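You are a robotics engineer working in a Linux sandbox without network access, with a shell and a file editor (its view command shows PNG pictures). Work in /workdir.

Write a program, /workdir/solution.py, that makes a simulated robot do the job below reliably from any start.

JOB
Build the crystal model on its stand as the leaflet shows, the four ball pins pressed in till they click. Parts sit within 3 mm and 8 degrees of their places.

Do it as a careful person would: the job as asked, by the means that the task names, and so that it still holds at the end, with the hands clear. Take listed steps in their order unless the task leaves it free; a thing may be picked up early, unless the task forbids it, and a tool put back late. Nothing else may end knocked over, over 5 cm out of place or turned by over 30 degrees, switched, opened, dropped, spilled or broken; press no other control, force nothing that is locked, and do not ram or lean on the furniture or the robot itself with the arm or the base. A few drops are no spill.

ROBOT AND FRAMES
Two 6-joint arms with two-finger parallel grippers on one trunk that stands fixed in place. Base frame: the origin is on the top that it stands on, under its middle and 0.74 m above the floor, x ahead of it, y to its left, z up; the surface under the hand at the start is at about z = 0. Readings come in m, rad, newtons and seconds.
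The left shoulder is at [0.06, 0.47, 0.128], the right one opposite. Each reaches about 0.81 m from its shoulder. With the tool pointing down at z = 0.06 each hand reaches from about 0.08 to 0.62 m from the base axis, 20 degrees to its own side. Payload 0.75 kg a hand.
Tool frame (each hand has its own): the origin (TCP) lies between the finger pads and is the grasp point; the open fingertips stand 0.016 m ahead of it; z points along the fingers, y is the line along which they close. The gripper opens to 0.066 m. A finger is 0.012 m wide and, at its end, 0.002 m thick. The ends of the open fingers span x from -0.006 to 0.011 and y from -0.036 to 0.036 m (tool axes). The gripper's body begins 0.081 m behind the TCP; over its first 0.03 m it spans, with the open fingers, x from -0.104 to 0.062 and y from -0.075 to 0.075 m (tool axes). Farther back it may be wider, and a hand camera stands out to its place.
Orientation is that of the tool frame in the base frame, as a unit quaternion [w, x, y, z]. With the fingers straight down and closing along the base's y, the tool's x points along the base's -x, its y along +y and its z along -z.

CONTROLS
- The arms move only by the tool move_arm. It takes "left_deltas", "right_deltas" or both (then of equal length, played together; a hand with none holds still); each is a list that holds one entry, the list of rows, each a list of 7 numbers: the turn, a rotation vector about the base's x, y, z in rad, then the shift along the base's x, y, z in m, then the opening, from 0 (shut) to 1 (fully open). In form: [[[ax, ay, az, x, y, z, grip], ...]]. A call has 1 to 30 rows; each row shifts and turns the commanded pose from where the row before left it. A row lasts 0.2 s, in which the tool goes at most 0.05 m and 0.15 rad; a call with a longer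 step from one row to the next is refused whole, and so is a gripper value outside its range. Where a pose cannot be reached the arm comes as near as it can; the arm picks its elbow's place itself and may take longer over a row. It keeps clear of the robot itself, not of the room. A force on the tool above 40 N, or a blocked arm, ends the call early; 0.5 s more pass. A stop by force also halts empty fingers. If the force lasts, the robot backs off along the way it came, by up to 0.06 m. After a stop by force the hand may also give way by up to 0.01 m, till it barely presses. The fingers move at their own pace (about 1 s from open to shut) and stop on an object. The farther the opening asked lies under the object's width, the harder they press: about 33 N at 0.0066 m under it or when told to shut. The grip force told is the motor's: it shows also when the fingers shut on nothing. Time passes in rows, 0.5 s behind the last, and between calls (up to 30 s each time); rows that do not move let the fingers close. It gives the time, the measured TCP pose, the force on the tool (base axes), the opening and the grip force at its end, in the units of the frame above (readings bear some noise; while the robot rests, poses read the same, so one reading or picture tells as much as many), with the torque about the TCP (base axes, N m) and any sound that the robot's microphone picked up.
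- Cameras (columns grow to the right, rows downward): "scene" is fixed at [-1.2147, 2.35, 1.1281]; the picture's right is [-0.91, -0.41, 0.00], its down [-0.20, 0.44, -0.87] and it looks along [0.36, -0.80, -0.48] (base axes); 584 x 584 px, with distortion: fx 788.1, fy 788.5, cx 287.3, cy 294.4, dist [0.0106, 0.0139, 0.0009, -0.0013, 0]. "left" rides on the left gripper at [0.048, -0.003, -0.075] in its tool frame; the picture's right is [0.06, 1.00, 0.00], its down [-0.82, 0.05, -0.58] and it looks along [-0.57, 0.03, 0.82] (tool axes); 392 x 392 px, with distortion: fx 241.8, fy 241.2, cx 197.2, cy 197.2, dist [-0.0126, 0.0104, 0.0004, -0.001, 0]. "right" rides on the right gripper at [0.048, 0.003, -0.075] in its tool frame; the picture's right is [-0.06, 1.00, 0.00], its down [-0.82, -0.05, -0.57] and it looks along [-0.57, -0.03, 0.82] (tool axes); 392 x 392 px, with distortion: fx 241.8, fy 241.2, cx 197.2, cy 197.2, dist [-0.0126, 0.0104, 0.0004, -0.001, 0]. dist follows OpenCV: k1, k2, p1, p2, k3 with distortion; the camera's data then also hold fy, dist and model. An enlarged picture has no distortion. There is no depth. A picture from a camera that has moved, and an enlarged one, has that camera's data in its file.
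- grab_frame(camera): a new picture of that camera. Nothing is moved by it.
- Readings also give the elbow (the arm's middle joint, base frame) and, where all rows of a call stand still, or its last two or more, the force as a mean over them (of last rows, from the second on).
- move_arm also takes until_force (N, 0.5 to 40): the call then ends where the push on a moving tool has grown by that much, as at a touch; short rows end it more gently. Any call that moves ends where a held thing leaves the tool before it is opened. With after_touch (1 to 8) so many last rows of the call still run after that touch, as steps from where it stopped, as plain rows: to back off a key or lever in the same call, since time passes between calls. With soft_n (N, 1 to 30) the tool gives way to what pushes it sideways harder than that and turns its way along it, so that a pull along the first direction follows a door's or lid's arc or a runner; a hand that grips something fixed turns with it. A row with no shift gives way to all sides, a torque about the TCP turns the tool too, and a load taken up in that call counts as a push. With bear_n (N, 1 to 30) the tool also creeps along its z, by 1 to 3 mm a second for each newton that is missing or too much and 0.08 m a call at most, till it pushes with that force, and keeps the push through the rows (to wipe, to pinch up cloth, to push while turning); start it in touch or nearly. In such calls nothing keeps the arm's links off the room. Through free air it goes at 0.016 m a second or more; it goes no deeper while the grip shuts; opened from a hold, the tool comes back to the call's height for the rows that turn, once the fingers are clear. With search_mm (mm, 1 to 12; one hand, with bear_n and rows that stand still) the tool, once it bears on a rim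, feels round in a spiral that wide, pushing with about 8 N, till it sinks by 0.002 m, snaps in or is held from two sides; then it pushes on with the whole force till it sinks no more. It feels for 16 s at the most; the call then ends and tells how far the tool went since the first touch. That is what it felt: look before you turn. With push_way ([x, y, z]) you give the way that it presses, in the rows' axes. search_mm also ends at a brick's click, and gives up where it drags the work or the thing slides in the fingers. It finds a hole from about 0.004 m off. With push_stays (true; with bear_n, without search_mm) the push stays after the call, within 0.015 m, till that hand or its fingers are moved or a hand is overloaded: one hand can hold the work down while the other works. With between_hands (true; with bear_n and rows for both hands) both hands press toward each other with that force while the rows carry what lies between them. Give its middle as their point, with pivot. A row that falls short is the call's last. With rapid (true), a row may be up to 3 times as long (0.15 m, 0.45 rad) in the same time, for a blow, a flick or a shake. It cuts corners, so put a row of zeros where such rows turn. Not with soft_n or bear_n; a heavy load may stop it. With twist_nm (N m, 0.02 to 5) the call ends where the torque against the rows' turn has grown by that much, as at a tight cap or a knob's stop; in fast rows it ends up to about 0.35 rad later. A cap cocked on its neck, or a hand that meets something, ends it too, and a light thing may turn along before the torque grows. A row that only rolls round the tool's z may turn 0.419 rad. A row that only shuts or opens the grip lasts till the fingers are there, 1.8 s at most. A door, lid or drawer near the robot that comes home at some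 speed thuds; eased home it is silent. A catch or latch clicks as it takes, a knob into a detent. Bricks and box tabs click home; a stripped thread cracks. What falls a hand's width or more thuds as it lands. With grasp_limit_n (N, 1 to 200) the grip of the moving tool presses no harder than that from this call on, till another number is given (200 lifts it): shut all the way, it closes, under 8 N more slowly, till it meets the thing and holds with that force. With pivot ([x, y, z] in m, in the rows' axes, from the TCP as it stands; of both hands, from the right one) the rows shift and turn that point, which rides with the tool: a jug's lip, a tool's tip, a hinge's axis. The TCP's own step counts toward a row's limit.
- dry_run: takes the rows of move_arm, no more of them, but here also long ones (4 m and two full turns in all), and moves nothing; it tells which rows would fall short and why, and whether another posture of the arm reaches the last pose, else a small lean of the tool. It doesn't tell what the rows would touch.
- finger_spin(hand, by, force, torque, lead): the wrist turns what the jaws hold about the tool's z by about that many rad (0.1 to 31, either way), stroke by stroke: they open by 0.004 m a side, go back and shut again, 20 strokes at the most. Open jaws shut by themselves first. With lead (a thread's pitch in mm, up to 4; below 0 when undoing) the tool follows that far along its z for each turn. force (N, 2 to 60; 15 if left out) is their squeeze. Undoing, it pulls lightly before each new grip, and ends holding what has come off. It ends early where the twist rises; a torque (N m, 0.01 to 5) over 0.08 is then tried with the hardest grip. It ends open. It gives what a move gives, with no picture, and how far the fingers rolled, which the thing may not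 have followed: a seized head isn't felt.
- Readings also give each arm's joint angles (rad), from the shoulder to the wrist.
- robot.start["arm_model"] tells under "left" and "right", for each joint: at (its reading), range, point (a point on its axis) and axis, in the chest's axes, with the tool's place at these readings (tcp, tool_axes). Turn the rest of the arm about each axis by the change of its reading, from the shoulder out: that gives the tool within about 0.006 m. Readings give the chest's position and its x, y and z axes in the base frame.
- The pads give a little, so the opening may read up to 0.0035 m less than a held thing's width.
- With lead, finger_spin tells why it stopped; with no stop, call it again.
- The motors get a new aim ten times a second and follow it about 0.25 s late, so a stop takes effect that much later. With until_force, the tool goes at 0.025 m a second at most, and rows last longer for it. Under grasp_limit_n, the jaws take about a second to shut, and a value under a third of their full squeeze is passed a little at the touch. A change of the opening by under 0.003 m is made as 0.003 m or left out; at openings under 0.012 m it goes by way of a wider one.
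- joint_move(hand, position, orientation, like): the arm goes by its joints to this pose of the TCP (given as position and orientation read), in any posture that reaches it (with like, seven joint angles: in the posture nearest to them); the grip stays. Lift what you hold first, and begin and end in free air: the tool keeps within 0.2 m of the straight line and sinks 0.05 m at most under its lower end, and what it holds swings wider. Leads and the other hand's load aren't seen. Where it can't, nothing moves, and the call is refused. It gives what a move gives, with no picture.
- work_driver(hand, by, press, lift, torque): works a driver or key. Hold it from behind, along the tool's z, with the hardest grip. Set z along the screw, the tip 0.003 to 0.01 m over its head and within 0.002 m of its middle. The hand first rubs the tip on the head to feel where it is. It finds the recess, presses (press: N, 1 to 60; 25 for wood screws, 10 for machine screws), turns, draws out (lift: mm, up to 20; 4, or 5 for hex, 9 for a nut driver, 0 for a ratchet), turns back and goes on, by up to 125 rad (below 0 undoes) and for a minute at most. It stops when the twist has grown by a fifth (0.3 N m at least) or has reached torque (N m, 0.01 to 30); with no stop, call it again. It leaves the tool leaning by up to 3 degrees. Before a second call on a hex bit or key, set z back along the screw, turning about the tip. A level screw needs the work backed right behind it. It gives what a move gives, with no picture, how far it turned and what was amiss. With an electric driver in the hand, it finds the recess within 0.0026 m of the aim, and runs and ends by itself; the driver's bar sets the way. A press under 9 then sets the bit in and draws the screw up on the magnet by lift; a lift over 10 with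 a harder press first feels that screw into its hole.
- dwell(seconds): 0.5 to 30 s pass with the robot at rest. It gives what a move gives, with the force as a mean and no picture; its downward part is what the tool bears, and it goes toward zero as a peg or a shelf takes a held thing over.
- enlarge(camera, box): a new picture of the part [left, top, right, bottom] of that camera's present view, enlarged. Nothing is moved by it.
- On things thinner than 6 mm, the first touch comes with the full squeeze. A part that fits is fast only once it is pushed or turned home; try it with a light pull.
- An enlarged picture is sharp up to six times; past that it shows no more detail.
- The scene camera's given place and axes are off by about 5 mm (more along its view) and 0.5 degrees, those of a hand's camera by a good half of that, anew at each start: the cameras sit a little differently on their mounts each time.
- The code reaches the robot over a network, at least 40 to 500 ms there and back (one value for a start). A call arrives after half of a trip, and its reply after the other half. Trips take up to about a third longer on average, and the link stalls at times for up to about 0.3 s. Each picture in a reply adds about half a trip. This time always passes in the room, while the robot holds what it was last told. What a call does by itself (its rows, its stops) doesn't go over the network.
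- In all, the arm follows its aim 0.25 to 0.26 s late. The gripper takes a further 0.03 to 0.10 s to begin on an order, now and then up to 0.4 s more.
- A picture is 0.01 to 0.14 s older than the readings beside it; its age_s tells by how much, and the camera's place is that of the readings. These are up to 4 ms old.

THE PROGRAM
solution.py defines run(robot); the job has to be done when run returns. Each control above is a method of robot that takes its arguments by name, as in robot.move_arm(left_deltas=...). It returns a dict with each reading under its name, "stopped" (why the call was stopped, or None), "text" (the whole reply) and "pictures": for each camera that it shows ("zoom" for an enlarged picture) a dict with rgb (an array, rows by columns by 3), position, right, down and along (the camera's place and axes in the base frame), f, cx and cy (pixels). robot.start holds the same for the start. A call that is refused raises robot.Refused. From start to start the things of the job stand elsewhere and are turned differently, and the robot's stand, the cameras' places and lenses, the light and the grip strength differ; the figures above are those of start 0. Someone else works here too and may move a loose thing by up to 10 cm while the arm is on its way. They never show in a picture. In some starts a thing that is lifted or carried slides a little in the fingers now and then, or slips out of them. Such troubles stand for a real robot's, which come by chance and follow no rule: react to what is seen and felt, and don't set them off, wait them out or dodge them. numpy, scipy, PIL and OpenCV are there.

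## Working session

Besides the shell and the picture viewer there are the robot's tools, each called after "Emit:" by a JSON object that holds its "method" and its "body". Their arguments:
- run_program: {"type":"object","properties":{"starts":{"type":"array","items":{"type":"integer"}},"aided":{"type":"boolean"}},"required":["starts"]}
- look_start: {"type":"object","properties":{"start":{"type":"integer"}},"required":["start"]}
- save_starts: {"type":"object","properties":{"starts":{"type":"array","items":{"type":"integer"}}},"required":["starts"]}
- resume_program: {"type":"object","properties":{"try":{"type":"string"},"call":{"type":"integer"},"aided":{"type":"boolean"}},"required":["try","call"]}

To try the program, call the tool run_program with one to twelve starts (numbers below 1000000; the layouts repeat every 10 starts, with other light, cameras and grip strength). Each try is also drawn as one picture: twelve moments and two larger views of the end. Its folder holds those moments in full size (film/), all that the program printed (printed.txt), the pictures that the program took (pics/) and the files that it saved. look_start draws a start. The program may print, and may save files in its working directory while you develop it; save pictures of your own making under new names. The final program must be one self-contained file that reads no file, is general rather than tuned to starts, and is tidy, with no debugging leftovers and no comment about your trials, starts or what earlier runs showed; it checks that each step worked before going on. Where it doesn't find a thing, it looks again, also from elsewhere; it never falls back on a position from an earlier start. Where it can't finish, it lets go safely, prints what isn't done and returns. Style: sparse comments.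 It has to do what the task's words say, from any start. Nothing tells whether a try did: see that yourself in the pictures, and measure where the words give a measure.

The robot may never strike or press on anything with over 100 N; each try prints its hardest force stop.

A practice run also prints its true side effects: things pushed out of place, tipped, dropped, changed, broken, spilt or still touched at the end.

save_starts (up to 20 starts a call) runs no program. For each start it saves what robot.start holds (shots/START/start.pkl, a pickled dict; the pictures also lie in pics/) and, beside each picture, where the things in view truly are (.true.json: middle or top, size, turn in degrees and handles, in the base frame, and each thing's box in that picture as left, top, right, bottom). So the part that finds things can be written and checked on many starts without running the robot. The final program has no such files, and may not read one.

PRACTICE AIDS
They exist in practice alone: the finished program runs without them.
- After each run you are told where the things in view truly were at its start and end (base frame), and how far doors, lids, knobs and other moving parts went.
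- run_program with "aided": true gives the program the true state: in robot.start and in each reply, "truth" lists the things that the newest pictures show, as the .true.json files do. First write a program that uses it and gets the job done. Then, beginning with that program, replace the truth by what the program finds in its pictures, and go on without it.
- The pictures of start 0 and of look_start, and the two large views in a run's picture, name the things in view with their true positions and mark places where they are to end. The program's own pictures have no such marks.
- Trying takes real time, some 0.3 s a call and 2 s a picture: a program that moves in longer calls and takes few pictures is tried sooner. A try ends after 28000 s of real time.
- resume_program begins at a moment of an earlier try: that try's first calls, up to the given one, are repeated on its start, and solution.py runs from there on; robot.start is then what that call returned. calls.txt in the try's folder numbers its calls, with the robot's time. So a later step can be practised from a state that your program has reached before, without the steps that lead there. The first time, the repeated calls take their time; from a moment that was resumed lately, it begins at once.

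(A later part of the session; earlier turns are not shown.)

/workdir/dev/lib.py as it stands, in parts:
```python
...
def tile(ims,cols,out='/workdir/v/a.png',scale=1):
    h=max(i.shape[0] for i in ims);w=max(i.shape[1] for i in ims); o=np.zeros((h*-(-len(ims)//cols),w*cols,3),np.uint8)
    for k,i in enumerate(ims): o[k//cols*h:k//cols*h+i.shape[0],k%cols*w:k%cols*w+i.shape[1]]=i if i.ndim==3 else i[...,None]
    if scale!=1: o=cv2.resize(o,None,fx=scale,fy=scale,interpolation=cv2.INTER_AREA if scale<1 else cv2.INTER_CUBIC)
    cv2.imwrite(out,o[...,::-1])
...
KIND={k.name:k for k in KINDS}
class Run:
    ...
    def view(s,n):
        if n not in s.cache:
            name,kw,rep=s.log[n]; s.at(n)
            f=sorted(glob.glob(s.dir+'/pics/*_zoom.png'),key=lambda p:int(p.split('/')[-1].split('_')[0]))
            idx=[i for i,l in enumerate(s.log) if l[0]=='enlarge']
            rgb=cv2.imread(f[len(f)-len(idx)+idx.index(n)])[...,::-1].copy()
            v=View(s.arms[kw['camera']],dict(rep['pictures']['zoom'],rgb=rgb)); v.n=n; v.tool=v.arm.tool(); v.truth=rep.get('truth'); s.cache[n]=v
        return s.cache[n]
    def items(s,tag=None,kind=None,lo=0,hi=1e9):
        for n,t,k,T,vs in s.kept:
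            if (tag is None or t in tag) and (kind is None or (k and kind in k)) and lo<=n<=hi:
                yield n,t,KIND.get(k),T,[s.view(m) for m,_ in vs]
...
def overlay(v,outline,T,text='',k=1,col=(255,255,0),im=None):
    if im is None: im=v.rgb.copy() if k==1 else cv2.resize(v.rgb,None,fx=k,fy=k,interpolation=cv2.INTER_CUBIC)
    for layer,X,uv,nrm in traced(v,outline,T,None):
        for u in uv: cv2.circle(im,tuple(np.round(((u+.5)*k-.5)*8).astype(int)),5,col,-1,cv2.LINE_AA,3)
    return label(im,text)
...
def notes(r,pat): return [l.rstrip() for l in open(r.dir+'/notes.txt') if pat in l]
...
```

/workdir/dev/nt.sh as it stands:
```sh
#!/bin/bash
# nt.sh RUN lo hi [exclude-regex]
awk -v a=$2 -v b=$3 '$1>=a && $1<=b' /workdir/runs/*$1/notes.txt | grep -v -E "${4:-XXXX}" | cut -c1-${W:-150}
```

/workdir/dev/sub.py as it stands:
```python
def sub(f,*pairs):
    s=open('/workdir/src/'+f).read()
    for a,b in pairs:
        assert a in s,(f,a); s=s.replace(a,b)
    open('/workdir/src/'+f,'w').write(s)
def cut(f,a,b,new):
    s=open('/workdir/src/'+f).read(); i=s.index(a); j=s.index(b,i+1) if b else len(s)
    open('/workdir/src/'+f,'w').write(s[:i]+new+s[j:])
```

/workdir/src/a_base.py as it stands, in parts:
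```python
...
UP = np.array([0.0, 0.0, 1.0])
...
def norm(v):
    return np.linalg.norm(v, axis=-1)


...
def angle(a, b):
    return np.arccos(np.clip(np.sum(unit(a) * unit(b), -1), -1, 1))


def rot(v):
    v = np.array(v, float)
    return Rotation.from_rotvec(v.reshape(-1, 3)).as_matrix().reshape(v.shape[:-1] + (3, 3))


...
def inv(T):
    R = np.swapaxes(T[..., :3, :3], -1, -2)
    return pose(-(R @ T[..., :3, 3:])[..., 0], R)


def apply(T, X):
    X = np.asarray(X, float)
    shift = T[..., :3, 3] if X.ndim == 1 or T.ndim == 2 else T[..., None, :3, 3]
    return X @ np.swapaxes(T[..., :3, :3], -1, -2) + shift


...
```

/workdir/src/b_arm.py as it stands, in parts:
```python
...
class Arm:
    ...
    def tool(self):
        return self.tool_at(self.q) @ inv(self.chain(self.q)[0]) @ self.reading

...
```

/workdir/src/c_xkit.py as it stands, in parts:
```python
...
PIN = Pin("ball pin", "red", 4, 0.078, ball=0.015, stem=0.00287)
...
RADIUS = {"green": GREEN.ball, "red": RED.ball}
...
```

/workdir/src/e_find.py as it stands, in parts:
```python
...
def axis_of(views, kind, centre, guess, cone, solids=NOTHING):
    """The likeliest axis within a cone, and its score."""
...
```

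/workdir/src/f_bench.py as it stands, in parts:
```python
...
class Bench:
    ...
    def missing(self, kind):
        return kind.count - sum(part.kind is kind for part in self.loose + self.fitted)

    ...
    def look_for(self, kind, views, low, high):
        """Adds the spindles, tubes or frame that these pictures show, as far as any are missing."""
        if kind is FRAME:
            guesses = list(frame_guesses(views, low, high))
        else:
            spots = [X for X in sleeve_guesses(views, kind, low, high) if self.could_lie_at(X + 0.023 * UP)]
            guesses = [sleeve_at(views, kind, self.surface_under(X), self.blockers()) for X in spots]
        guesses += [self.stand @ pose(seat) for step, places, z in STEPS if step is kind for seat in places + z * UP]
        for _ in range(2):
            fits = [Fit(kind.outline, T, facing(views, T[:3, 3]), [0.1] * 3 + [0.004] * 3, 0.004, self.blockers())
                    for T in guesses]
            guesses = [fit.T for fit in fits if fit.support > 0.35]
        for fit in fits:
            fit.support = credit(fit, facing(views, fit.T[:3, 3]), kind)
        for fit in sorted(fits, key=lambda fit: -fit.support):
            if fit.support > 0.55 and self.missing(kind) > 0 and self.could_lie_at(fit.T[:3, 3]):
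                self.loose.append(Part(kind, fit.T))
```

Emit:
{"method": "run_program", "body": {"starts": [100,101,102,103,104,105,106,107,108,109]}}

```text
start 100: the program ran to its end; ended at 1346 s after 725 calls; force stops 0; side effects: none; picture: runs/020_start100/film.png
truly, at the start (base frame, m): crystal model stand middle [0.304, 0.068, 0.075], turned 99.0 degrees; green bead middle [0.069, 0.31, 0.016], turned 148.0 degrees; green bead middle [0.191, 0.229, 0.016], turned 47.0 degrees; green bead middle [0.231, 0.428, 0.025], turned -65.0 degrees; green bead middle [0.382, 0.257, 0.025], turned -173.0 degrees; red bead middle [0.273, 0.278, 0.023], turned -146.0 degrees; green bead middle [0.289, 0.382, 0.025], turned -72.0 degrees; green bead middle [0.278, 0.171, 0.017], turned 127.0 degrees; green bead middle [0.424, 0.419, 0.025], turned -177.0 degrees; green bead middle [0.438, 0.36, 0.025], turned 71.0 degrees; red bead middle [0.435, 0.253, 0.023], turned -136.0 degrees; grey spindle bead middle [0.499, 0.363, 0.036], turned 85.0 degrees; black spacer tube middle [0.255, -0.16, 0.039], turned -90.0 degrees; black spacer tube middle [0.315, -0.16, 0.039], turned -90.0 degrees; black spacer tube middle [0.375, -0.16, 0.039], turned -90.0 degrees; black spacer tube middle [0.435, -0.16, 0.039], turned -90.0 degrees
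truly, at the end (base frame, m): crystal model stand middle [0.305, 0.067, 0.075], turned 98.0 degrees; green bead middle [0.347, 0.124, 0.14], turned -160.0 degrees; green bead middle [0.347, 0.123, 0.04], turned -162.0 degrees; green bead middle [0.263, 0.011, 0.14], turned -2.0 degrees; green bead middle [0.263, 0.01, 0.04], turned -147.0 degrees; red bead middle [0.305, 0.067, 0.04], turned -52.0 degrees; green bead middle [0.362, 0.025, 0.04], turned 77.0 degrees; green bead middle [0.248, 0.109, 0.04], turned -107.0 degrees; green bead middle [0.363, 0.025, 0.14], turned -34.0 degrees; green bead middle [0.248, 0.11, 0.14], turned -70.0 degrees; red bead middle [0.305, 0.067, 0.14], turned -38.0 degrees; grey spindle bead middle [0.305, 0.067, 0.09], turned 20.0 degrees; black spacer tube middle [0.362, 0.025, 0.086], turned -4.0 degrees; black spacer tube middle [0.263, 0.01, 0.086], turned 24.0 degrees; black spacer tube middle [0.248, 0.109, 0.086], turned 38.0 degrees; black spacer tube middle [0.348, 0.124, 0.086], turned -25.0 degrees
fitted 20 cpu 96 wall 1919 halts 1

start 101: the program ran to its end; ended at 1271 s after 741 calls; force stops 0; side effects: none; picture: runs/020_start101/film.png
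truly, at the start (base frame, m): crystal model stand middle [0.294, -0.039, 0.075], turned -172.0 degrees; green bead middle [0.253, 0.255, 0.025], turned 5.0 degrees; green bead middle [0.321, 0.427, 0.016], turned 127.0 degrees; green bead middle [0.097, 0.351, 0.016], turned -171.0 degrees; green bead middle [0.349, 0.168, 0.025], turned 155.0 degrees; red bead middle [0.097, 0.125, 0.014], turned -130.0 degrees; green bead middle [0.488, 0.041, 0.017], turned -15.0 degrees; green bead middle [0.24, 0.068, 0.017], turned -9.0 degrees; green bead middle [0.409, 0.117, 0.025], turned 26.0 degrees; red bead middle [0.341, 0.337, 0.023], turned -49.0 degrees; grey spindle bead middle [0.394, 0.36, 0.045], turned 31.0 degrees; black spacer tube middle [0.248, -0.257, 0.039], turned -91.0 degrees; black spacer tube middle [0.308, -0.258, 0.039], turned -91.0 degrees; black spacer tube middle [0.368, -0.258, 0.039], turned -91.0 degrees; black spacer tube middle [0.428, -0.259, 0.039], turned -91.0 degrees; white square frame middle [0.391, -0.394, 0.021], turned -91.0 degrees
truly, at the end (base frame, m): crystal model stand middle [0.294, -0.039, 0.075], turned -172.0 degrees; green bead middle [0.336, 0.018, 0.14], turned 122.0 degrees; green bead middle [0.35, -0.08, 0.14], turned -152.0 degrees; green bead middle [0.252, -0.095, 0.14], turned -19.0 degrees; green bead middle [0.237, 0.003, 0.14], turned -47.0 degrees; green bead middle [0.252, -0.095, 0.04], turned 13.0 degrees; green bead middle [0.336, 0.018, 0.04], turned 140.0 degrees; green bead middle [0.237, 0.004, 0.04], turned -86.0 degrees; red bead middle [0.294, -0.039, 0.14], turned 66.0 degrees; grey spindle bead middle [0.294, -0.038, 0.09], turned -126.0 degrees; black spacer tube middle [0.252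, -0.095, 0.086], turned -37.0 degrees; black spacer tube middle [0.237, 0.003, 0.086], turned -36.0 degrees; black spacer tube middle [0.336, 0.018, 0.086], turned -2.0 degrees; white square frame middle [0.294, -0.039, 0.12], turned -82.0 degrees; red ball pin middle [0.301, -0.088, 0.058], turned -79.0 degrees; red ball pin middle [0.287, 0.011, 0.058], turned 142.0 degrees
fitted 20 cpu 113 wall 1921 halts 1

start 102: the program ran to its end; ended at 1514 s after 771 calls; force stops 0; side effects: none; picture: runs/020_start102/film.png
truly, at the start (base frame, m): crystal model stand middle [0.288, 0.029, 0.075], turned 11.0 degrees; green bead middle [0.266, 0.452, 0.025], turned 13.0 degrees; green bead middle [0.182, 0.395, 0.016], turned 158.0 degrees; green bead middle [0.272, 0.165, 0.016], turned 124.0 degrees; green bead middle [0.359, 0.493, 0.016], turned 6.0 degrees; green bead middle [0.51, 0.331, 0.017], turned 92.0 degrees; green bead middle [0.423, 0.375, 0.025], turned -2.0 degrees; green bead middle [0.455, 0.218, 0.025], turned -18.0 degrees; red bead middle [0.455, 0.509, 0.015], turned -161.0 degrees; grey spindle bead middle [0.376, 0.302, 0.045], turned 86.0 degrees; black spacer tube middle [0.256, -0.152, 0.039], turned -94.0 degrees; black spacer tube middle [0.316, -0.156, 0.039], turned -94.0 degrees; black spacer tube middle [0.376, -0.16, 0.039], turned -94.0 degrees; black spacer tube middle [0.436, -0.163, 0.039], turned -94.0 degrees; white square frame middle [0.392, -0.296, 0.021], turned -94.0 degrees; red ball pin middle [0.193, -0.299, 0.01], turned 3.0 degrees
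truly, at the end (base frame, m): crystal model stand middle [0.288, 0.028, 0.075], turned 11.0 degrees; green bead middle [0.249, -0.03, 0.14], turned 86.0 degrees; green bead middle [0.328, 0.087, 0.14], turned -113.0 degrees; green bead middle [0.23, 0.067, 0.04], turned -23.0 degrees; green bead middle [0.347, -0.011, 0.14], turned -77.0 degrees; green bead middle [0.23, 0.068, 0.14], turned -21.0 degrees; green bead middle [0.328, 0.087, 0.04], turned 109.0 degrees; red bead middle [0.288, 0.029, 0.14], turned -165.0 degrees; grey spindle bead middle [0.288, 0.028, 0.09], turned 141.0 degrees; black spacer tube middle [0.347, -0.011, 0.086], turned -129.0 degrees; black spacer tube middle [0.229, 0.067, 0.086], turned -142.0 degrees; black spacer tube middle [0.327, 0.087, 0.086], turned -167.0 degrees; white square frame middle [0.288, 0.028, 0.12], turned 101.0 degrees; red ball pin middle [0.279, 0.077, 0.058], turned 41.0 degrees; red ball pin middle [0.239, 0.019, 0.058], turned 7.0 degrees; red ball pin middle [0.298, -0.021, 0.058], turned -34.0 degrees
fitted 20 cpu 122 wall 2231 halts 0

start 103: the program ran to its end; ended at 1647 s after 808 calls; force stops 0; side effects: none; picture: runs/020_start103/film.png
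truly, at the start (base frame, m): crystal model stand middle [0.303, 0.012, 0.075], turned 47.0 degrees; green bead middle [0.188, 0.494, 0.017], turned 50.0 degrees; green bead middle [0.26, 0.371, 0.025], turned -90.0 degrees; green bead middle [0.074, 0.268, 0.016], turned -90.0 degrees; green bead middle [0.445, 0.269, 0.025], turned -36.0 degrees; green bead middle [0.325, 0.309, 0.025], turned -90.0 degrees; green bead middle [0.374, 0.251, 0.025], turned 139.0 degrees; green bead middle [0.267, 0.579, 0.017], turned 167.0 degrees; green bead middle [0.468, 0.366, 0.025], turned -74.0 degrees; red bead middle [0.294, 0.249, 0.023], turned 150.0 degrees; grey spindle bead middle [0.404, 0.403, 0.045], turned 46.0 degrees; black spacer tube middle [0.252, -0.16, 0.039], turned -88.0 degrees; black spacer tube middle [0.312, -0.158, 0.039], turned -88.0 degrees; black spacer tube middle [0.372, -0.156, 0.039], turned -88.0 degrees; black spacer tube middle [0.432, -0.154, 0.039], turned -88.0 degrees; white square frame middle [0.402, -0.29, 0.021], turned -88.0 degrees
truly, at the end (base frame, m): crystal model stand middle [0.242, 0.071, 0.075], turned 44.0 degrees; green bead middle [0.241, 0.001, 0.14], turned -46.0 degrees; green bead middle [0.242, 0.143, 0.14], turned 149.0 degrees; green bead middle [0.312, 0.071, 0.04], turned 55.0 degrees; green bead middle [0.241, 0.001, 0.04], turned -164.0 degrees; green bead middle [0.171, 0.073, 0.04], turned 66.0 degrees; green bead middle [0.242, 0.142, 0.04], turned -113.0 degrees; green bead middle [0.313, 0.071, 0.14], turned 60.0 degrees; green bead middle [0.171, 0.073, 0.14], turned 122.0 degrees; red bead middle [0.241, 0.072, 0.04], turned 33.0 degrees; grey spindle bead middle [0.241, 0.071, 0.09], turned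 -12.0 degrees; black spacer tube middle [0.241, 0.001, 0.086], turned 44.0 degrees; black spacer tube middle [0.171, 0.072, 0.086], turned -147.0 degrees; black spacer tube middle [0.312, 0.07, 0.086], turned -160.0 degrees; black spacer tube middle [0.242, 0.142, 0.086], turned -113.0 degrees; white square frame middle [0.242, 0.071, 0.12], turned -136.0 degrees
fitted 20 cpu 126 wall 2377 halts 5

start 104: the program ran to its end; ended at 1429 s after 744 calls; force stops 0; side effects: none; picture: runs/020_start104/film.png
truly, at the start (base frame, m): crystal model stand middle [0.355, 0.057, 0.075], turned 33.0 degrees; green bead middle [0.277, 0.42, 0.025], turned 5.0 degrees; green bead middle [0.26, 0.247, 0.025], turned -90.0 degrees; green bead middle [0.489, 0.355, 0.025], turned 93.0 degrees; red bead middle [0.26, 0.309, 0.023], turned -90.0 degrees; green bead middle [0.442, 0.216, 0.025], turned -96.0 degrees; green bead middle [0.325, 0.247, 0.025], turned -90.0 degrees; green bead middle [0.476, 0.435, 0.025], turned 81.0 degrees; green bead middle [0.479, 0.296, 0.025], turned -79.0 degrees; red bead middle [0.306, 0.479, 0.014], turned -4.0 degrees; grey spindle bead middle [0.366, 0.302, 0.045], turned -27.0 degrees; black spacer tube middle [0.255, -0.16, 0.039], turned -90.0 degrees; black spacer tube middle [0.315, -0.16, 0.039], turned -90.0 degrees; black spacer tube middle [0.375, -0.16, 0.039], turned -90.0 degrees; black spacer tube middle [0.435, -0.16, 0.039], turned -90.0 degrees; white square frame middle [0.402, -0.295, 0.021], turned -90.0 degrees
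truly, at the end (base frame, m): crystal model stand middle [0.354, 0.057, 0.075], turned 34.0 degrees; green bead middle [0.284, 0.071, 0.14], turned 37.0 degrees; green bead middle [0.341, -0.012, 0.14], turned 158.0 degrees; green bead middle [0.341, -0.012, 0.04], turned -173.0 degrees; green bead middle [0.368, 0.126, 0.14], turned 173.0 degrees; red bead middle [0.354, 0.057, 0.04], turned -66.0 degrees; green bead middle [0.285, 0.071, 0.04], turned 90.0 degrees; green bead middle [0.368, 0.127, 0.04], turned 146.0 degrees; green bead middle [0.423, 0.044, 0.14], turned 173.0 degrees; green bead middle [0.423, 0.044, 0.04], turned -84.0 degrees; red bead middle [0.354, 0.058, 0.14], turned 178.0 degrees; grey spindle bead middle [0.354, 0.057, 0.09], turned -41.0 degrees; black spacer tube middle [0.285, 0.071, 0.086], turned -157.0 degrees; black spacer tube middle [0.341, -0.012, 0.086], turned -56.0 degrees; white square frame middle [0.355, 0.058, 0.12], turned 34.0 degrees; red ball pin middle [0.396, 0.085, 0.058], turned 35.0 degrees
fitted 20 cpu 103 wall 2084 halts 0

start 105: the program ran to its end; ended at 1774 s after 874 calls; force stops 0; side effects: none; picture: runs/020_start105/film.png
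truly, at the start (base frame, m): crystal model stand middle [0.325, 0.05, 0.075], turned 150.0 degrees; green bead middle [0.195, 0.259, 0.025], turned -66.0 degrees; green bead middle [0.088, 0.337, 0.016], turned 127.0 degrees; green bead middle [0.094, 0.241, 0.016], turned -162.0 degrees; green bead middle [0.402, 0.324, 0.025], turned -67.0 degrees; red bead middle [0.148, 0.363, 0.015], turned 137.0 degrees; green bead middle [0.322, 0.456, 0.025], turned 8.0 degrees; green bead middle [0.34, 0.305, 0.026], turned -176.0 degrees; green bead middle [0.164, 0.2, 0.016], turned -96.0 degrees; red bead middle [0.337, 0.229, 0.023], turned -69.0 degrees; grey spindle bead middle [0.281, 0.256, 0.045], turned 61.0 degrees; black spacer tube middle [0.205, -0.16, 0.039], turned -90.0 degrees; black spacer tube middle [0.265, -0.16, 0.039], turned -90.0 degrees; black spacer tube middle [0.325, -0.16, 0.039], turned -90.0 degrees; black spacer tube middle [0.385, -0.16, 0.039], turned -90.0 degrees; white square frame middle [0.35, -0.295, 0.021], turned -90.0 degrees
truly, at the end (base frame, m): crystal model stand middle [0.326, 0.049, 0.075], turned 150.0 degrees; green bead middle [0.258, 0.031, 0.04], turned 135.0 degrees; green bead middle [0.257, 0.031, 0.14], turned 35.0 degrees; green bead middle [0.308, 0.118, 0.14], turned -102.0 degrees; green bead middle [0.344, -0.019, 0.04], turned 116.0 degrees; red bead middle [0.326, 0.049, 0.14], turned -143.0 degrees; green bead middle [0.343, -0.019, 0.14], turned -10.0 degrees; green bead middle [0.394, 0.066, 0.14], turned 99.0 degrees; green bead middle [0.393, 0.067, 0.04], turned -96.0 degrees; green bead middle [0.308, 0.117, 0.04], turned -127.0 degrees; red bead middle [0.325, 0.049, 0.04], turned 172.0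 degrees; grey spindle bead middle [0.326, 0.049, 0.09], turned 172.0 degrees; black spacer tube middle [0.307, 0.117, 0.086], turned -134.0 degrees; black spacer tube middle [0.257, 0.031, 0.086], turned -106.0 degrees; black spacer tube middle [0.343, -0.02, 0.086], turned 0.0 degrees; black spacer tube middle [0.394, 0.067, 0.086], turned -120.0 degrees
fitted 20 cpu 128 wall 2432 halts 5

start 106: the program ran to its end; ended at 1720 s after 781 calls; force stops 0; side effects: none; picture: runs/020_start106/film.png
truly, at the start (base frame, m): crystal model stand middle [0.238, -0.094, 0.075], turned 36.0 degrees; green bead middle [0.077, 0.243, 0.016], turned -131.0 degrees; green bead middle [0.16, 0.17, 0.017], turned 61.0 degrees; green bead middle [0.453, 0.252, 0.025], turned 150.0 degrees; red bead middle [0.239, 0.195, 0.023], turned 114.0 degrees; green bead middle [0.353, 0.123, 0.025], turned -75.0 degrees; green bead middle [0.55, 0.178, 0.017], turned -9.0 degrees; green bead middle [0.403, 0.379, 0.016], turned 0.0 degrees; green bead middle [0.491, 0.378, 0.016], turned 86.0 degrees; red bead middle [0.413, 0.106, 0.023], turned -139.0 degrees; grey spindle bead middle [0.464, 0.305, 0.045], turned -66.0 degrees; black spacer tube middle [0.255, -0.26, 0.039], turned -90.0 degrees; black spacer tube middle [0.315, -0.26, 0.039], turned -90.0 degrees; black spacer tube middle [0.375, -0.26, 0.039], turned -90.0 degrees; black spacer tube middle [0.435, -0.26, 0.039], turned -90.0 degrees; white square frame middle [0.4, -0.395, 0.021], turned -90.0 degrees
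truly, at the end (base frame, m): crystal model stand middle [0.238, -0.094, 0.075], turned 37.0 degrees; green bead middle [0.168, -0.084, 0.14], turned 9.0 degrees; green bead middle [0.168, -0.083, 0.04], turned -64.0 degrees; green bead middle [0.228, -0.164, 0.04], turned -140.0 degrees; red bead middle [0.238, -0.094, 0.04], turned 4.0 degrees; green bead middle [0.248, -0.024, 0.04], turned -119.0 degrees; green bead middle [0.249, -0.024, 0.14], turned -65.0 degrees; green bead middle [0.308, -0.104, 0.14], turned -160.0 degrees; green bead middle [0.228, -0.164, 0.14], turned 107.0 degrees; red bead middle [0.238, -0.094, 0.14], turned 135.0 degrees; grey spindle bead middle [0.238, -0.094, 0.09], turned -178.0 degrees; black spacer tube middle [0.228, -0.164, 0.086], turned 82.0 degrees; black spacer tube middle [0.168, -0.084, 0.086], turned 112.0 degrees; black spacer tube middle [0.249, -0.024, 0.086], turned -145.0 degrees; white square frame middle [0.239, -0.094, 0.12], turned -53.0 degrees; red ball pin middle [0.268, -0.134, 0.058], turned -23.0 degrees
fitted 20 cpu 105 wall 2464 halts 3

start 107: the program ran to its end; ended at 1635 s after 729 calls; force stops 0; side effects: none; picture: runs/020_start107/film.png
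truly, at the start (base frame, m): crystal model stand middle [0.237, 0.072, 0.075], turned 113.0 degrees; green bead middle [0.093, 0.25, 0.016], turned 131.0 degrees; green bead middle [0.204, 0.497, 0.016], turned 143.0 degrees; green bead middle [0.23, 0.363, 0.025], turned 130.0 degrees; green bead middle [0.287, 0.418, 0.025], turned -7.0 degrees; red bead middle [0.044, 0.34, 0.014], turned -174.0 degrees; green bead middle [0.301, 0.226, 0.025], turned 178.0 degrees; green bead middle [0.457, 0.229, 0.025], turned -45.0 degrees; green bead middle [0.383, 0.5, 0.016], turned -16.0 degrees; green bead middle [0.38, 0.247, 0.025], turned -102.0 degrees; red bead middle [0.324, 0.339, 0.023], turned -22.0 degrees; grey spindle bead middle [0.471, 0.396, 0.045], turned 25.0 degrees; black spacer tube middle [0.315, -0.16, 0.039], turned -90.0 degrees; black spacer tube middle [0.375, -0.16, 0.039], turned -90.0 degrees; black spacer tube middle [0.435, -0.16, 0.039], turned -90.0 degrees; white square frame middle [0.4, -0.295, 0.021], turned -90.0 degrees
truly, at the end (base frame, m): crystal model stand middle [0.237, 0.072, 0.075], turned 114.0 degrees; green bead middle [0.171, 0.099, 0.04], turned -119.0 degrees; green bead middle [0.303, 0.046, 0.14], turned -61.0 degrees; green bead middle [0.263, 0.138, 0.14], turned 154.0 degrees; green bead middle [0.171, 0.098, 0.14], turned -134.0 degrees; red bead middle [0.237, 0.072, 0.14], turned -28.0 degrees; green bead middle [0.262, 0.138, 0.04], turned 34.0 degrees; green bead middle [0.211, 0.006, 0.04], turned -45.0 degrees; green bead middle [0.211, 0.006, 0.14], turned -64.0 degrees; green bead middle [0.302, 0.047, 0.04], turned 134.0 degrees; red bead middle [0.236, 0.072, 0.04], turned -57.0 degrees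; grey spindle bead middle [0.237, 0.073, 0.09], turned 16.0 degrees; black spacer tube middle [0.21, 0.006, 0.086], turned 171.0 degrees; black spacer tube middle [0.303, 0.046, 0.086], turned -170.0 degrees; black spacer tube middle [0.171, 0.098, 0.086], turned 69.0 degrees; white square frame middle [0.237, 0.072, 0.12], turned 24.0 degrees
fitted 20 cpu 105 wall 2346 halts 2

start 108: the program ran to its end; ended at 1606 s after 845 calls; force stops 0; side effects: none; picture: runs/020_start108/film.png
truly, at the start (base frame, m): crystal model stand middle [0.38, 0.062, 0.075], turned 178.0 degrees; green bead middle [0.063, 0.32, 0.016], turned -76.0 degrees; green bead middle [0.221, 0.336, 0.025], turned 5.0 degrees; green bead middle [0.342, 0.287, 0.025], turned 97.0 degrees; red bead middle [0.199, 0.498, 0.014], turned 4.0 degrees; green bead middle [0.48, 0.271, 0.025], turned -165.0 degrees; green bead middle [0.511, 0.343, 0.017], turned -98.0 degrees; green bead middle [0.437, 0.152, 0.017], turned 135.0 degrees; green bead middle [0.483, 0.454, 0.025], turned 68.0 degrees; red bead middle [0.273, 0.171, 0.014], turned -12.0 degrees; grey spindle bead middle [0.351, 0.203, 0.036], turned 67.0 degrees; black spacer tube middle [0.255, -0.16, 0.039], turned -90.0 degrees; black spacer tube middle [0.315, -0.16, 0.039], turned -90.0 degrees; black spacer tube middle [0.375, -0.16, 0.039], turned -90.0 degrees; black spacer tube middle [0.435, -0.16, 0.039], turned -90.0 degrees; white square frame middle [0.4, -0.295, 0.021], turned -90.0 degrees
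truly, at the end (base frame, m): crystal model stand middle [0.38, 0.062, 0.075], turned 178.0 degrees; green bead middle [0.332, 0.114, 0.14], turned 141.0 degrees; green bead middle [0.328, 0.014, 0.04], turned -38.0 degrees; green bead middle [0.428, 0.011, 0.14], turned -43.0 degrees; red bead middle [0.38, 0.062, 0.14], turned 92.0 degrees; green bead middle [0.432, 0.11, 0.04], turned -92.0 degrees; green bead middle [0.428, 0.01, 0.04], turned 54.0 degrees; green bead middle [0.332, 0.113, 0.04], turned 76.0 degrees; green bead middle [0.432, 0.11, 0.14], turned -53.0 degrees; red bead middle [0.381, 0.062, 0.04], turned -36.0 degrees; grey spindle bead middle [0.38, 0.062, 0.09], turned -70.0 degrees; black spacer tube middle [0.432, 0.11, 0.086], turned -121.0 degrees; black spacer tube middle [0.332, 0.114, 0.086], turned -5.0 degrees; black spacer tube middle [0.328, 0.014, 0.086], turned 1.0 degrees; black spacer tube middle [0.428, 0.01, 0.086], turned -166.0 degrees; white square frame middle [0.38, 0.062, 0.12], turned -2.0 degrees
fitted 20 cpu 113 wall 2206 halts 2

start 109: the program ran to its end; ended at 1530 s after 816 calls; force stops 0; side effects: none; picture: runs/020_start109/film.png
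truly, at the start (base frame, m): crystal model stand middle [0.323, 0.042, 0.075], turned -73.0 degrees; green bead middle [0.254, 0.518, 0.016], turned -23.0 degrees; green bead middle [0.271, 0.292, 0.025], turned -99.0 degrees; green bead middle [0.329, 0.415, 0.025], turned -63.0 degrees; red bead middle [0.123, 0.249, 0.014], turned 15.0 degrees; green bead middle [0.362, 0.353, 0.025], turned -21.0 degrees; green bead middle [0.481, 0.377, 0.025], turned 176.0 degrees; green bead middle [0.452, 0.554, 0.017], turned -69.0 degrees; green bead middle [0.424, 0.359, 0.025], turned -11.0 degrees; red bead middle [0.453, 0.253, 0.023], turned -74.0 degrees; grey spindle bead middle [0.387, 0.259, 0.045], turned -66.0 degrees; black spacer tube middle [0.249, -0.165, 0.039], turned -87.0 degrees; black spacer tube middle [0.309, -0.161, 0.039], turned -87.0 degrees; black spacer tube middle [0.369, -0.157, 0.039], turned -87.0 degrees; black spacer tube middle [0.429, -0.154, 0.039], turned -87.0 degrees; white square frame middle [0.402, -0.29, 0.021], turned -87.0 degrees
truly, at the end (base frame, m): crystal model stand middle [0.322, 0.042, 0.075], turned -72.0 degrees; green bead middle [0.385, 0.011, 0.04], turned -78.0 degrees; green bead middle [0.29, -0.02, 0.14], turned 116.0 degrees; green bead middle [0.258, 0.074, 0.04], turned 143.0 degrees; green bead middle [0.354, 0.105, 0.14], turned -40.0 degrees; red bead middle [0.322, 0.043, 0.14], turned 157.0 degrees; green bead middle [0.354, 0.105, 0.04], turned -75.0 degrees; green bead middle [0.259, 0.074, 0.14], turned 149.0 degrees; green bead middle [0.385, 0.01, 0.14], turned -11.0 degrees; green bead middle [0.29, -0.02, 0.04], turned 147.0 degrees; red bead middle [0.321, 0.043, 0.04], turned -47.0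 degrees; grey spindle bead middle [0.321, 0.043, 0.09], turned 24.0 degrees; black spacer tube middle [0.258, 0.074, 0.086], turned -125.0 degrees; black spacer tube middle [0.289, -0.021, 0.086], turned 7.0 degrees; black spacer tube middle [0.385, 0.01, 0.086], turned 26.0 degrees; white square frame middle [0.322, 0.042, 0.12], turned -72.0 degrees
fitted 20 cpu 119 wall 2174 halts 1
```

```bash
cd /workdir && cp solution.py dev/good_020.py; for d in runs/020_*; do echo "$(basename $d) snaps $(grep -c 'snap' $d/notes.txt) thud $(grep -c thud $d/notes.txt): $(grep HALT $d/notes.txt | cut -c1-70 | tr '\n' ';')"; done; grep -h "CALL" runs/020_*/notes.txt | grep -v snap | cut -c1-200
```

```text
020_start100 snaps 4 thud 0: 542 HALT the stand was not where it had been;
020_start101 snaps 4 thud 0: 692 HALT the green bead has turned in the fingers;
020_start102 snaps 4 thud 0: 
020_start103 snaps 4 thud 0: 309 HALT the ball pin did not go on;329 HALT the ball pin did not go on;411 HALT a part has gone from its place;619 HALT the stand was not where it had been;764 HALT the green bead cannot be made out in the fingers;
020_start104 snaps 4 thud 0: 
020_start105 snaps 4 thud 0: 244 HALT there is no clear way;474 HALT the stand was not where it had been;592 HALT a part has gone from its place;749 HALT a part has gone from its place;787 HALT a part has gone from its place;
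020_start106 snaps 4 thud 0: 90 HALT the red bead is no longer where it was;445 HALT the ball pin cannot be made out in the fingers;666 HALT the green bead cannot be made out in the fingers;
020_start107 snaps 4 thud 0: 422 HALT the stand was not where it had been;551 HALT the stand was not where it had been;
020_start108 snaps 4 thud 0: 378 HALT a part has gone from its place;474 HALT the stand was not where it had been;
020_start109 snaps 4 thud 0: 412 HALT the left arm's move ended early: stopped in row 4 (left hand);
412 CALL ['stopped in row 4 (left hand): the held thing left the tool; the commanded pose is now the measured one']
```

View /workdir/runs/020_start103/film.png

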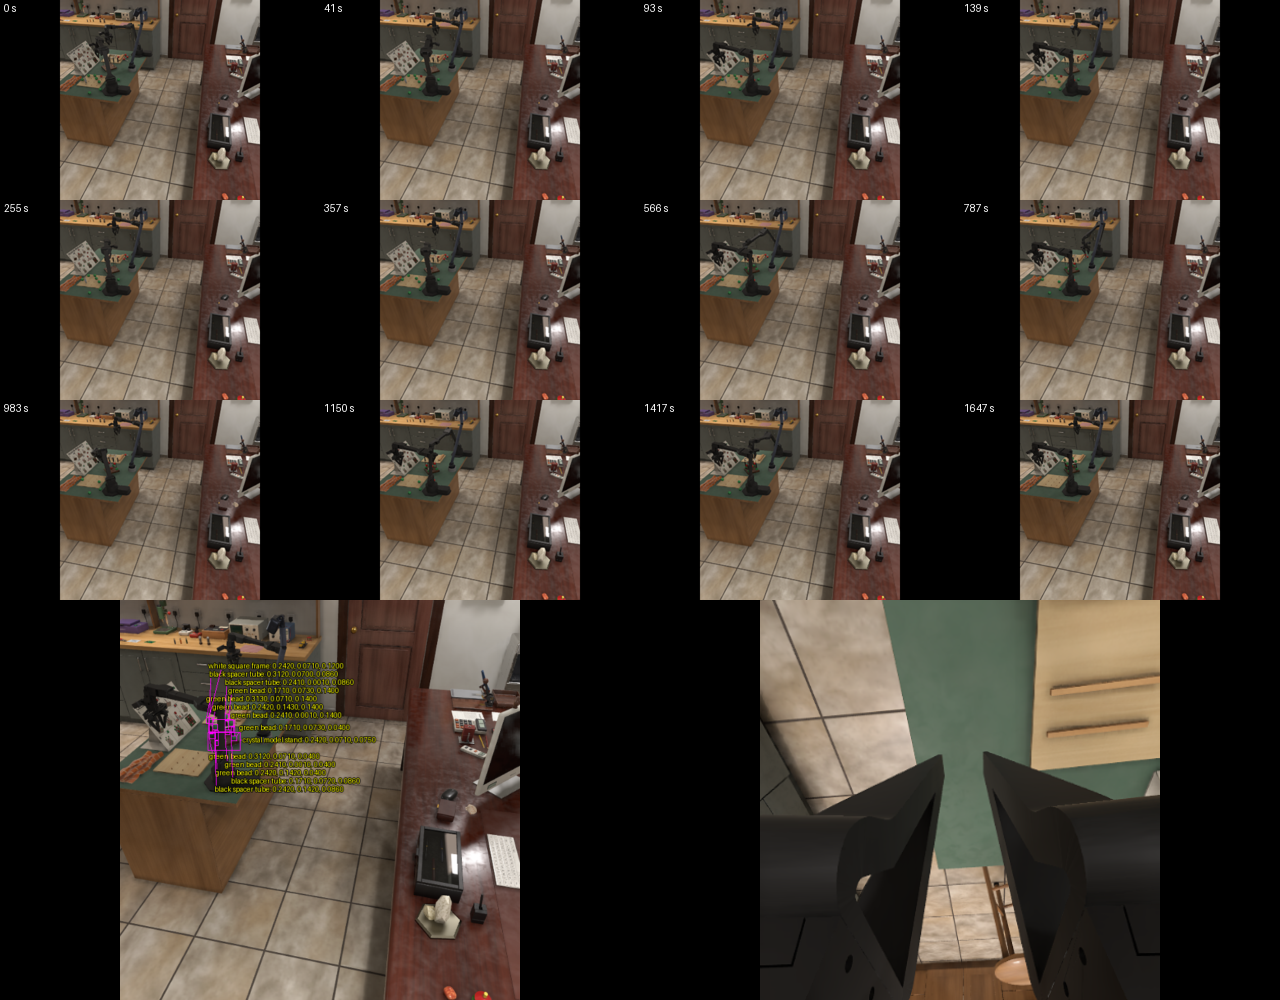

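```bash
cd /workdir && W=140 dev/nt.sh 020_start103 282 350 "held|push" | cut -c1-140; echo; W=140 dev/nt.sh 020_start109 405 440 "held|push|stand|hold" ; echo;  W=140 dev/nt.sh 020_start105 585 604 "held|push|stand|hold";  W=140 dev/nt.sh 020_start105 742 800 "held|push|stand|hold|entered|down|gripped|last"
```

```text
284 inspect ball pin [ 303.47 -275.07 24.14] [0.21 0.97 0.12] 0.948
284 shaft [0.21 0.97 0.12] 0.488
284 plan right 9.13 7.57 lean 37.2 [-0.43 0.67 -0.6 ] [ 3. -0. 9.] 0.048 [0.21 0.04 0.09] 0
287 last look 0.922 [-0. 0. 0. 0.95 0.43 -0.82]
290 gripped 28.3 [-2.85 -0.77 3.95 -0.14 0.44 -0.56] [4.8 5.4 0.4]
291 ==== ball pin 3
292 hold True [ 0.03 -1.4 -1.6 -0.13 0.05 -0.48]
294 stand 0.867 158 {'brass': 33, 'wood': 39, 'red': 27, 'green': 30, 'light': 8} [ 3.05 -4.13 -2.55 0.04 -0.09 0.23]
295 hold True [-2.13 -4.76 -3.83 0.14 -0.06 -0.28]
297 hold True [ 5.4 3.79 0.45 0.31 0.45 -0.35]
298 hover stand 0.684 152 {'brass': 20, 'wood': 17, 'red': 13, 'green': 25, 'light': 29} [ 0.56 -0.18 2.57 -0.11 0.7 0.64]
300 hold True [ 8.78 7.63 2.4 -1.06 -0.51 2.16]
306 hold True [2.61 2.61 1.11 0.35 0.19 0.43]
308 hold True [149.92 142.65 55.14 -0.16 -0.35 -0.68]
308 entered [[ -3.06 -14.58 -3.38]] [-1.1 1.7 6.7]
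309 HALT the ball pin did not go on
309 ==== ball pin 3
310 hold True [-141.35 -144.08 -69.13 -0.08 0.15 -1.41]
312 stand 0.922 231 {'brass': 47, 'wood': 61, 'red': 9, 'green': 49, 'light': 47} [-0.47 -0.2 -1.12 0.15 -0.67 -0.05]
313 hold True [-5.41 -7.27 -4.75 0.39 0.08 -0.65]
315 hold True [ 1.56 0.7 -0.28 0.15 0.07 0.01]
316 hover stand 0.647 150 {'brass': 20, 'wood': 19, 'red': 12, 'green': 26, 'light': 20} [ 0.33 0.38 1.76 -0. 0.64 0.43]
321 hold True [11.76 8. 1.12 -0.94 -0. 2.47]
326 hold True [ 0.58 -0.7 -1.29 0.5 -0.36 -0.5 ]
328 hold True [147.81 147.48 71.87 -0.25 0.08 -0.03]
328 entered [[ -3.11 -14.13 -3.56]] [-2.3 -2.7 10.3]
329 HALT the ball pin did not go on
329 ==== ball pin 3
330 hold True [-141.99 -143.12 -71.74 0.4 0.26 -1.7 ]
332 stand 0.906 233 {'brass': 47, 'wood': 60, 'red': 9, 'green': 51, 'light': 44} [-0.29 0.07 -1.64 -0.11 -0.6 -0.05]
333 hold True [-3.27 -3.45 -1.85 0.19 -0.09 0.05]
335 hold True [-1.15 0.8 1.83 0.12 0.43 -0.6 ]
336 hover stand 0.631 149 {'brass': 17, 'wood': 16, 'red': 14, 'green': 26, 'light': 21} [ 0.5 -0.35 1.32 0.18 0.55 0.66]
341 hold True [10.95 10.62 4.96 -0.61 -0.83 2.48]
343 hold True [ 0.98 -3.21 -4.81 -0.18 0.27 -0.23]
345 hold True [ 9.99 6.87 1.09 0.38 -0.05 -0.33]
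345 entered [[-0.18 0.81 -5.8 ]] [-2.9 -0.4 10.2]
346 down 0 [ 0.97 -14.02 3.93 1.69 0.89 5.15] [1.9 0.9 9.4]

409 gripped 27.4 [-2.02 -2.14 -1.11 0.09 -1.49 1.57] [-3.6 6.2 2.2]
410 ==== ball pin 2
412 ==== ball pin 2
419 red ball [ 0.09 -0.08 0.02] 0.364
419 stock {}
419 ==== ball pin 2
423 inspect ball pin [ 88.05 -76.26 15.78] [-0.17 0.97 0.15] 0.991
423 shaft [-0.17 0.97 0.14] 0.469
423 plan left 3.61 1.25 lean 10.3 [ 0.98 0. -0.18] [3. 0. 9.] 0.048 [0.13 0.14 0.01] 0
427 last look 1 [ 0. -0. 0. -0.2 -0.25 -0.65]
431 gripped 28.1 [-1.74 -1.41 -0.47 -0.61 -0.63 0.38] [-1.6 5.9 1.8]
438 put down [0.13 0.14 0.01] [-3.39 5.18 -3.25 -0.71 -0.21 -0.32] [ 0.8 -1.9 8.3]
440 ==== ball pin 2

586 seated 0.746 59 [ 9.34 -2.33 0. -0.36 0.29 -0.31]
586 ==== black tube 1
590 inspect black tube [ 6.62 645.24 5.67] [-1. 0.01 0. ] 0.368
592 inspect black tube [ 6.06 645.29 5.4 ] [-1. 0.01 -0.03] 0.184
592 HALT a part has gone from its place
592 ==== black tube 1
598 stock {'green bead': -1, 'black tube': 1}
598 ==== black tube 1
745 seated 0.895 114 [-0.2 6.52 -1.17 -0.1 -0.49 1.01]
745 ==== green bead 4
749 inspect green bead [391.76 87.07 26.61] [-0. -0. 1.] 0
749 HALT a part has gone from its place
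749 ==== green bead 4
755 stock {'green bead': -1}
755 ==== green bead 4
760 inspect green bead [ 90.43 239.35 16.3 ] [ 0. -0. 1.] 0.969
760 bore [-0. -0. 1.] 0.637 0.957
762 plan left 2.56 2.53 lean 7.76 [ 0.14 0. -0.99] [3. 0. 7.] 0.052 [0.3 0.11 0.14] 0
770 ==== green bead 4
783 seated 0.812 64 [ 0. 0. 0. -0.1 -0.01 -0.35]
783 ==== green bead 3
787 inspect green bead [ 81.63 252.22 4.84] [0. 0. 1.] 0
787 HALT a part has gone from its place
787 ==== green bead 3
793 stock {}
793 ==== green bead 3
797 inspect green bead [ 85.9 335.04 16.73] [-0. -0. 1.] 0.992
797 bore [-0. -0. 1.] 0.623 0.946
799 plan left 0.354 0.186 lean 18.9 [ 0.32 0. -0.95] [3. 0. 7.] 0.052 [0.25 0.03 0.14] 0
```

```bash
cd /workdir/dev && cat > e.py <<'E'
from sub import *
sub('f_bench.py',
("if fit.support > 0.55 and self.missing(kind) > 0 and self.could_lie_at","if fit.support > (0.55 if self.missing(kind) > 0 else 0.7) and self.could_lie_at"))
E
python3 e.py; python3 - <<'E'
from lib import *
r=Run('020_start103'); ims=[]
for n,t,k,T,vs in r.items('hold',lo=297,hi=345):
    if n in (297,300,306,308,343,345): ims.append(overlay(vs[0],k.outline,T,str(n),k=1)); print(n,(inv(vs[0].tool)@T)[:3,3]*1000,apply(inv(vs[0].tool)@T,-PIN.foot*UP)*1000)
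tile(ims,3,scale=1.3)
E
```

```text
297 [3.32 0.45 7.89] [ 36.6  -52.48  54.53]
300 [ 2.26 -0.07 10.05] [ 36.02 -53.31  55.97]
306 [ 2.61  0.12 10.48] [ 36.55 -53.21  56.18]
308 [ 2.45 -0.22  9.8 ] [ 45.   -57.27  41.71]
343 [ 2.14 -0.16  9.69] [ 35.41 -55.5   53.45]
345 [ 2.52 -0.21  9.36] [ 36.15 -55.94  52.33]
```

View /workdir/v/a.png

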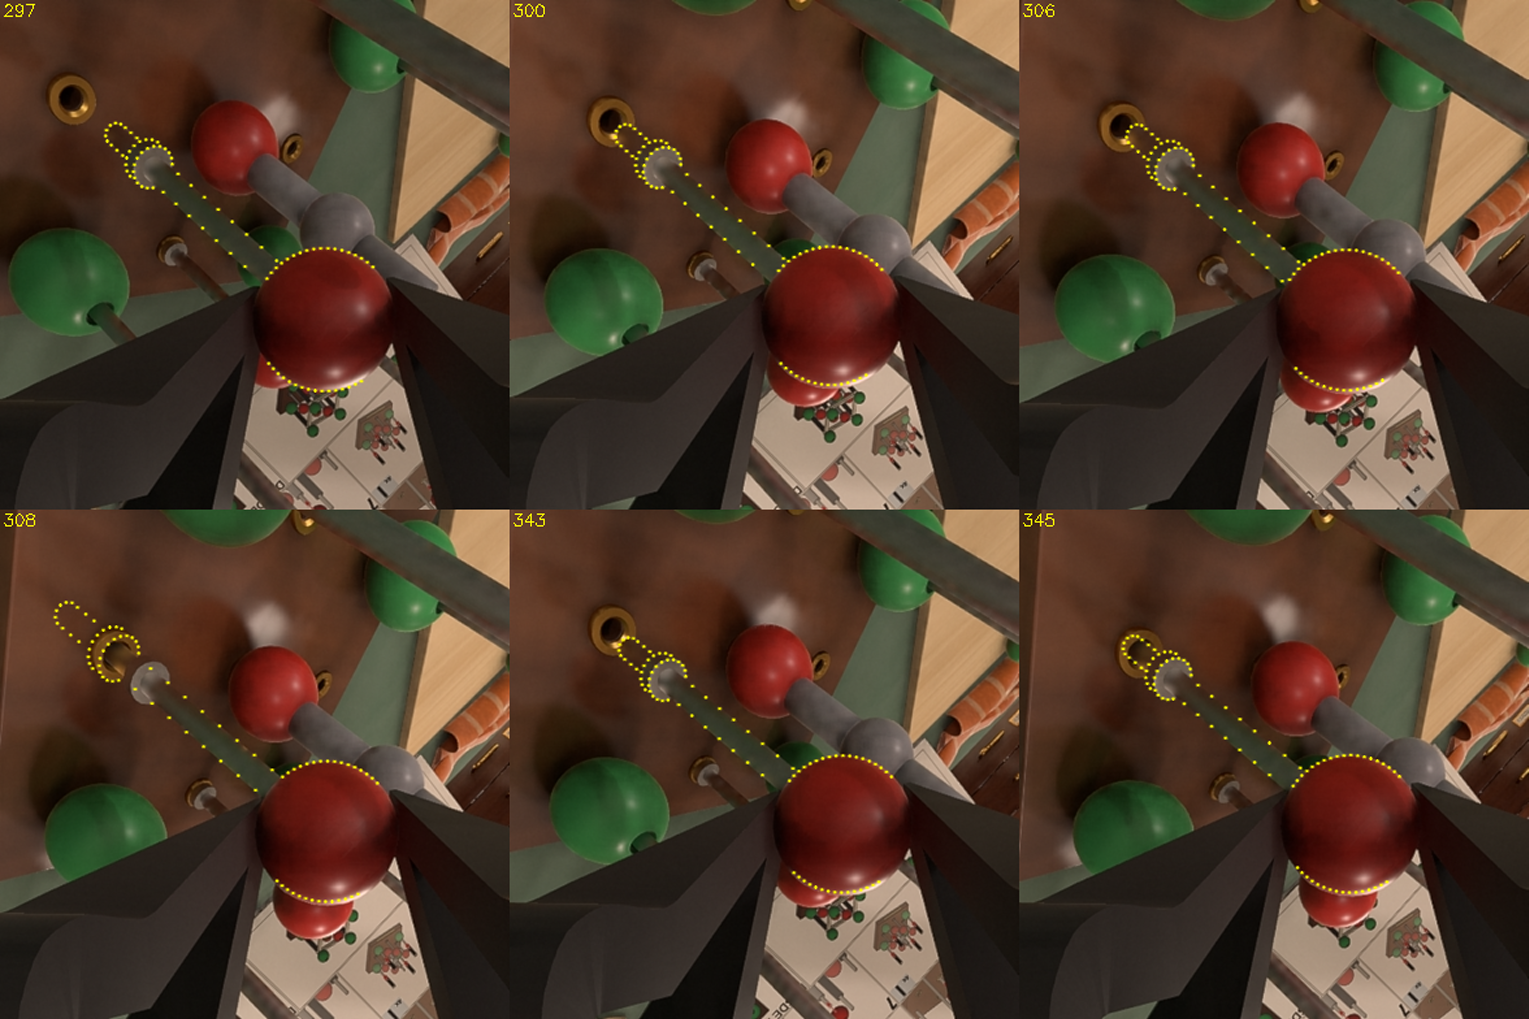

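```bash
cd /workdir/dev && cat > t_turn.py <<'E'
from lib import *
import re
for d in sorted(sum((glob.glob(f'/workdir/runs/{a}_*/log.pkl') for a in sys.argv[1:]),[])):
    name=d.split('/')[-2]; r=Run(name); big=[]
    for l in notes(r,'hold True'):
        v=np.array(re.findall(r'\[([-\d. e+]+)\]',l)[0].split(),float)
        if norm(v[:3])>70: big.append(int(l.split()[0]))
    K=[(n,k,T,vs) for n,t,k,T,vs in r.kept if t=='hold']
    for (n0,k0,T0,_),(n,k,T,_) in zip(K,K[1:]):
        kind=KIND[k]
        if n in big and kind.layer in RADIUS:
            v=r.view(n); l=[x for x in notes(r,f'{n} hold True') if x.startswith(str(n))][0]; dv=np.array(re.findall(r'\[([-\d. e+]+)\]',l)[0].split(),float)/1000
            H=inv(v.tool)@T; prev=v.tool[:3,:3]@rot(-dv[:3])@H[:3,2]
            a,s=axis_of([v],kind,T[:3,3],prev,0.04); b,s2=axis_of([v],kind,T[:3,3],T[:3,2],0.04)
            print(name[-3:],n,k,'first' if n-n0>12 or k0!=k else '','turn %.2f near %.2f far %.2f'%(norm(dv[:3]),s,s2), 'near-far angle %.2f'%angle(a,b))
E
python3 t_turn.py 017 018 020
```

```text
t70 149 green bead first turn 0.09 near 0.59 far 0.60 near-far angle 0.00
t71 257 green bead  turn 0.11 near 0.60 far 0.60 near-far angle 0.01
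t71 442 ball pin first turn 0.12 near 0.23 far 0.70 near-far angle 0.16
t72 108 red bead  turn 0.12 near 0.39 far 0.39 near-far angle 0.01
t72 113 red bead  turn 0.12 near 0.43 far 0.42 near-far angle 0.00
t73 241 green bead first turn 0.07 near 0.52 far 0.52 near-far angle 0.00
t74 101 red bead  turn 0.10 near 0.46 far 0.46 near-far angle 0.03
t74 282 ball pin first turn 0.13 near 0.23 far 0.56 near-far angle 0.14
t74 766 green bead  turn 0.13 near 0.31 far 0.45 near-far angle 0.07
t74 797 green bead  turn 0.08 near 0.43 far 0.43 near-far angle 0.00
t76 204 green bead first turn 0.08 near 0.53 far 0.53 near-far angle 0.00
t76 232 green bead first turn 0.10 near 0.60 far 0.61 near-far angle 0.01
t77 248 ball pin  turn 0.23 near 0.16 far 0.42 near-far angle 0.18
t77 774 green bead  turn 0.07 near 0.50 far 0.50 near-far angle 0.01
t80 667 green bead  turn 0.14 near 0.48 far 0.56 near-far angle 0.02
t81 206 green bead first turn 0.08 near 0.57 far 0.56 near-far angle 0.00
t81 460 ball pin first turn 0.12 near 0.22 far 0.64 near-far angle 0.15
t81 708 green bead first turn 0.15 near 0.35 far 0.49 near-far angle 0.06
t83 106 red bead  turn 0.09 near 0.58 far 0.59 near-far angle 0.01
t84 244 green bead  turn 0.08 near 0.45 far 0.45 near-far angle 0.09
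t84 282 ball pin first turn 0.14 near 0.19 far 0.66 near-far angle 0.16
t85 253 green bead  turn 0.08 near 0.52 far 0.52 near-far angle 0.01
t86 248 green bead  turn 0.07 near 0.44 far 0.45 near-far angle 0.01
t86 256 green bead  turn 0.09 near 0.52 far 0.51 near-far angle 0.00
t86 341 ball pin first turn 0.07 near 0.24 far 0.53 near-far angle 0.02
t86 593 red bead  turn 0.08 near 0.48 far 0.45 near-far angle 0.01
t87 252 ball pin first turn 0.11 near 0.21 far 0.61 near-far angle 0.09
t87 582 red bead  turn 0.10 near 0.49 far 0.49 near-far angle 0.01
t87 693 green bead  turn 0.09 near 0.50 far 0.50 near-far angle 0.01
100 691 green bead  turn 0.10 near 0.49 far 0.48 near-far angle 0.00
101 220 green bead first turn 0.09 near 0.54 far 0.54 near-far angle 0.01
101 260 green bead  turn 0.10 near 0.47 far 0.47 near-far angle 0.00
101 692 green bead  turn 0.10 near 0.42 far 0.41 near-far angle 0.01
101 705 green bead  turn 0.09 near 0.46 far 0.47 near-far angle 0.00
103 308 ball pin  turn 0.21 near 0.55 far 0.51 near-far angle 0.20
103 310 ball pin  turn 0.21 near 0.23 far 0.65 near-far angle 0.23
103 328 ball pin  turn 0.22 near 0.51 far 0.48 near-far angle 0.20
103 330 ball pin  turn 0.21 near 0.25 far 0.67 near-far angle 0.22
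104 95 red bead  turn 0.07 near 0.46 far 0.46 near-far angle 0.01
107 254 ball pin  turn 0.11 near 0.23 far 0.42 near-far angle 0.06
109 522 ball pin  turn 0.09 near 0.14 far 0.41 near-far angle 0.12
109 810 green bead  turn 0.11 near 0.55 far 0.54 near-far angle 0.00
```

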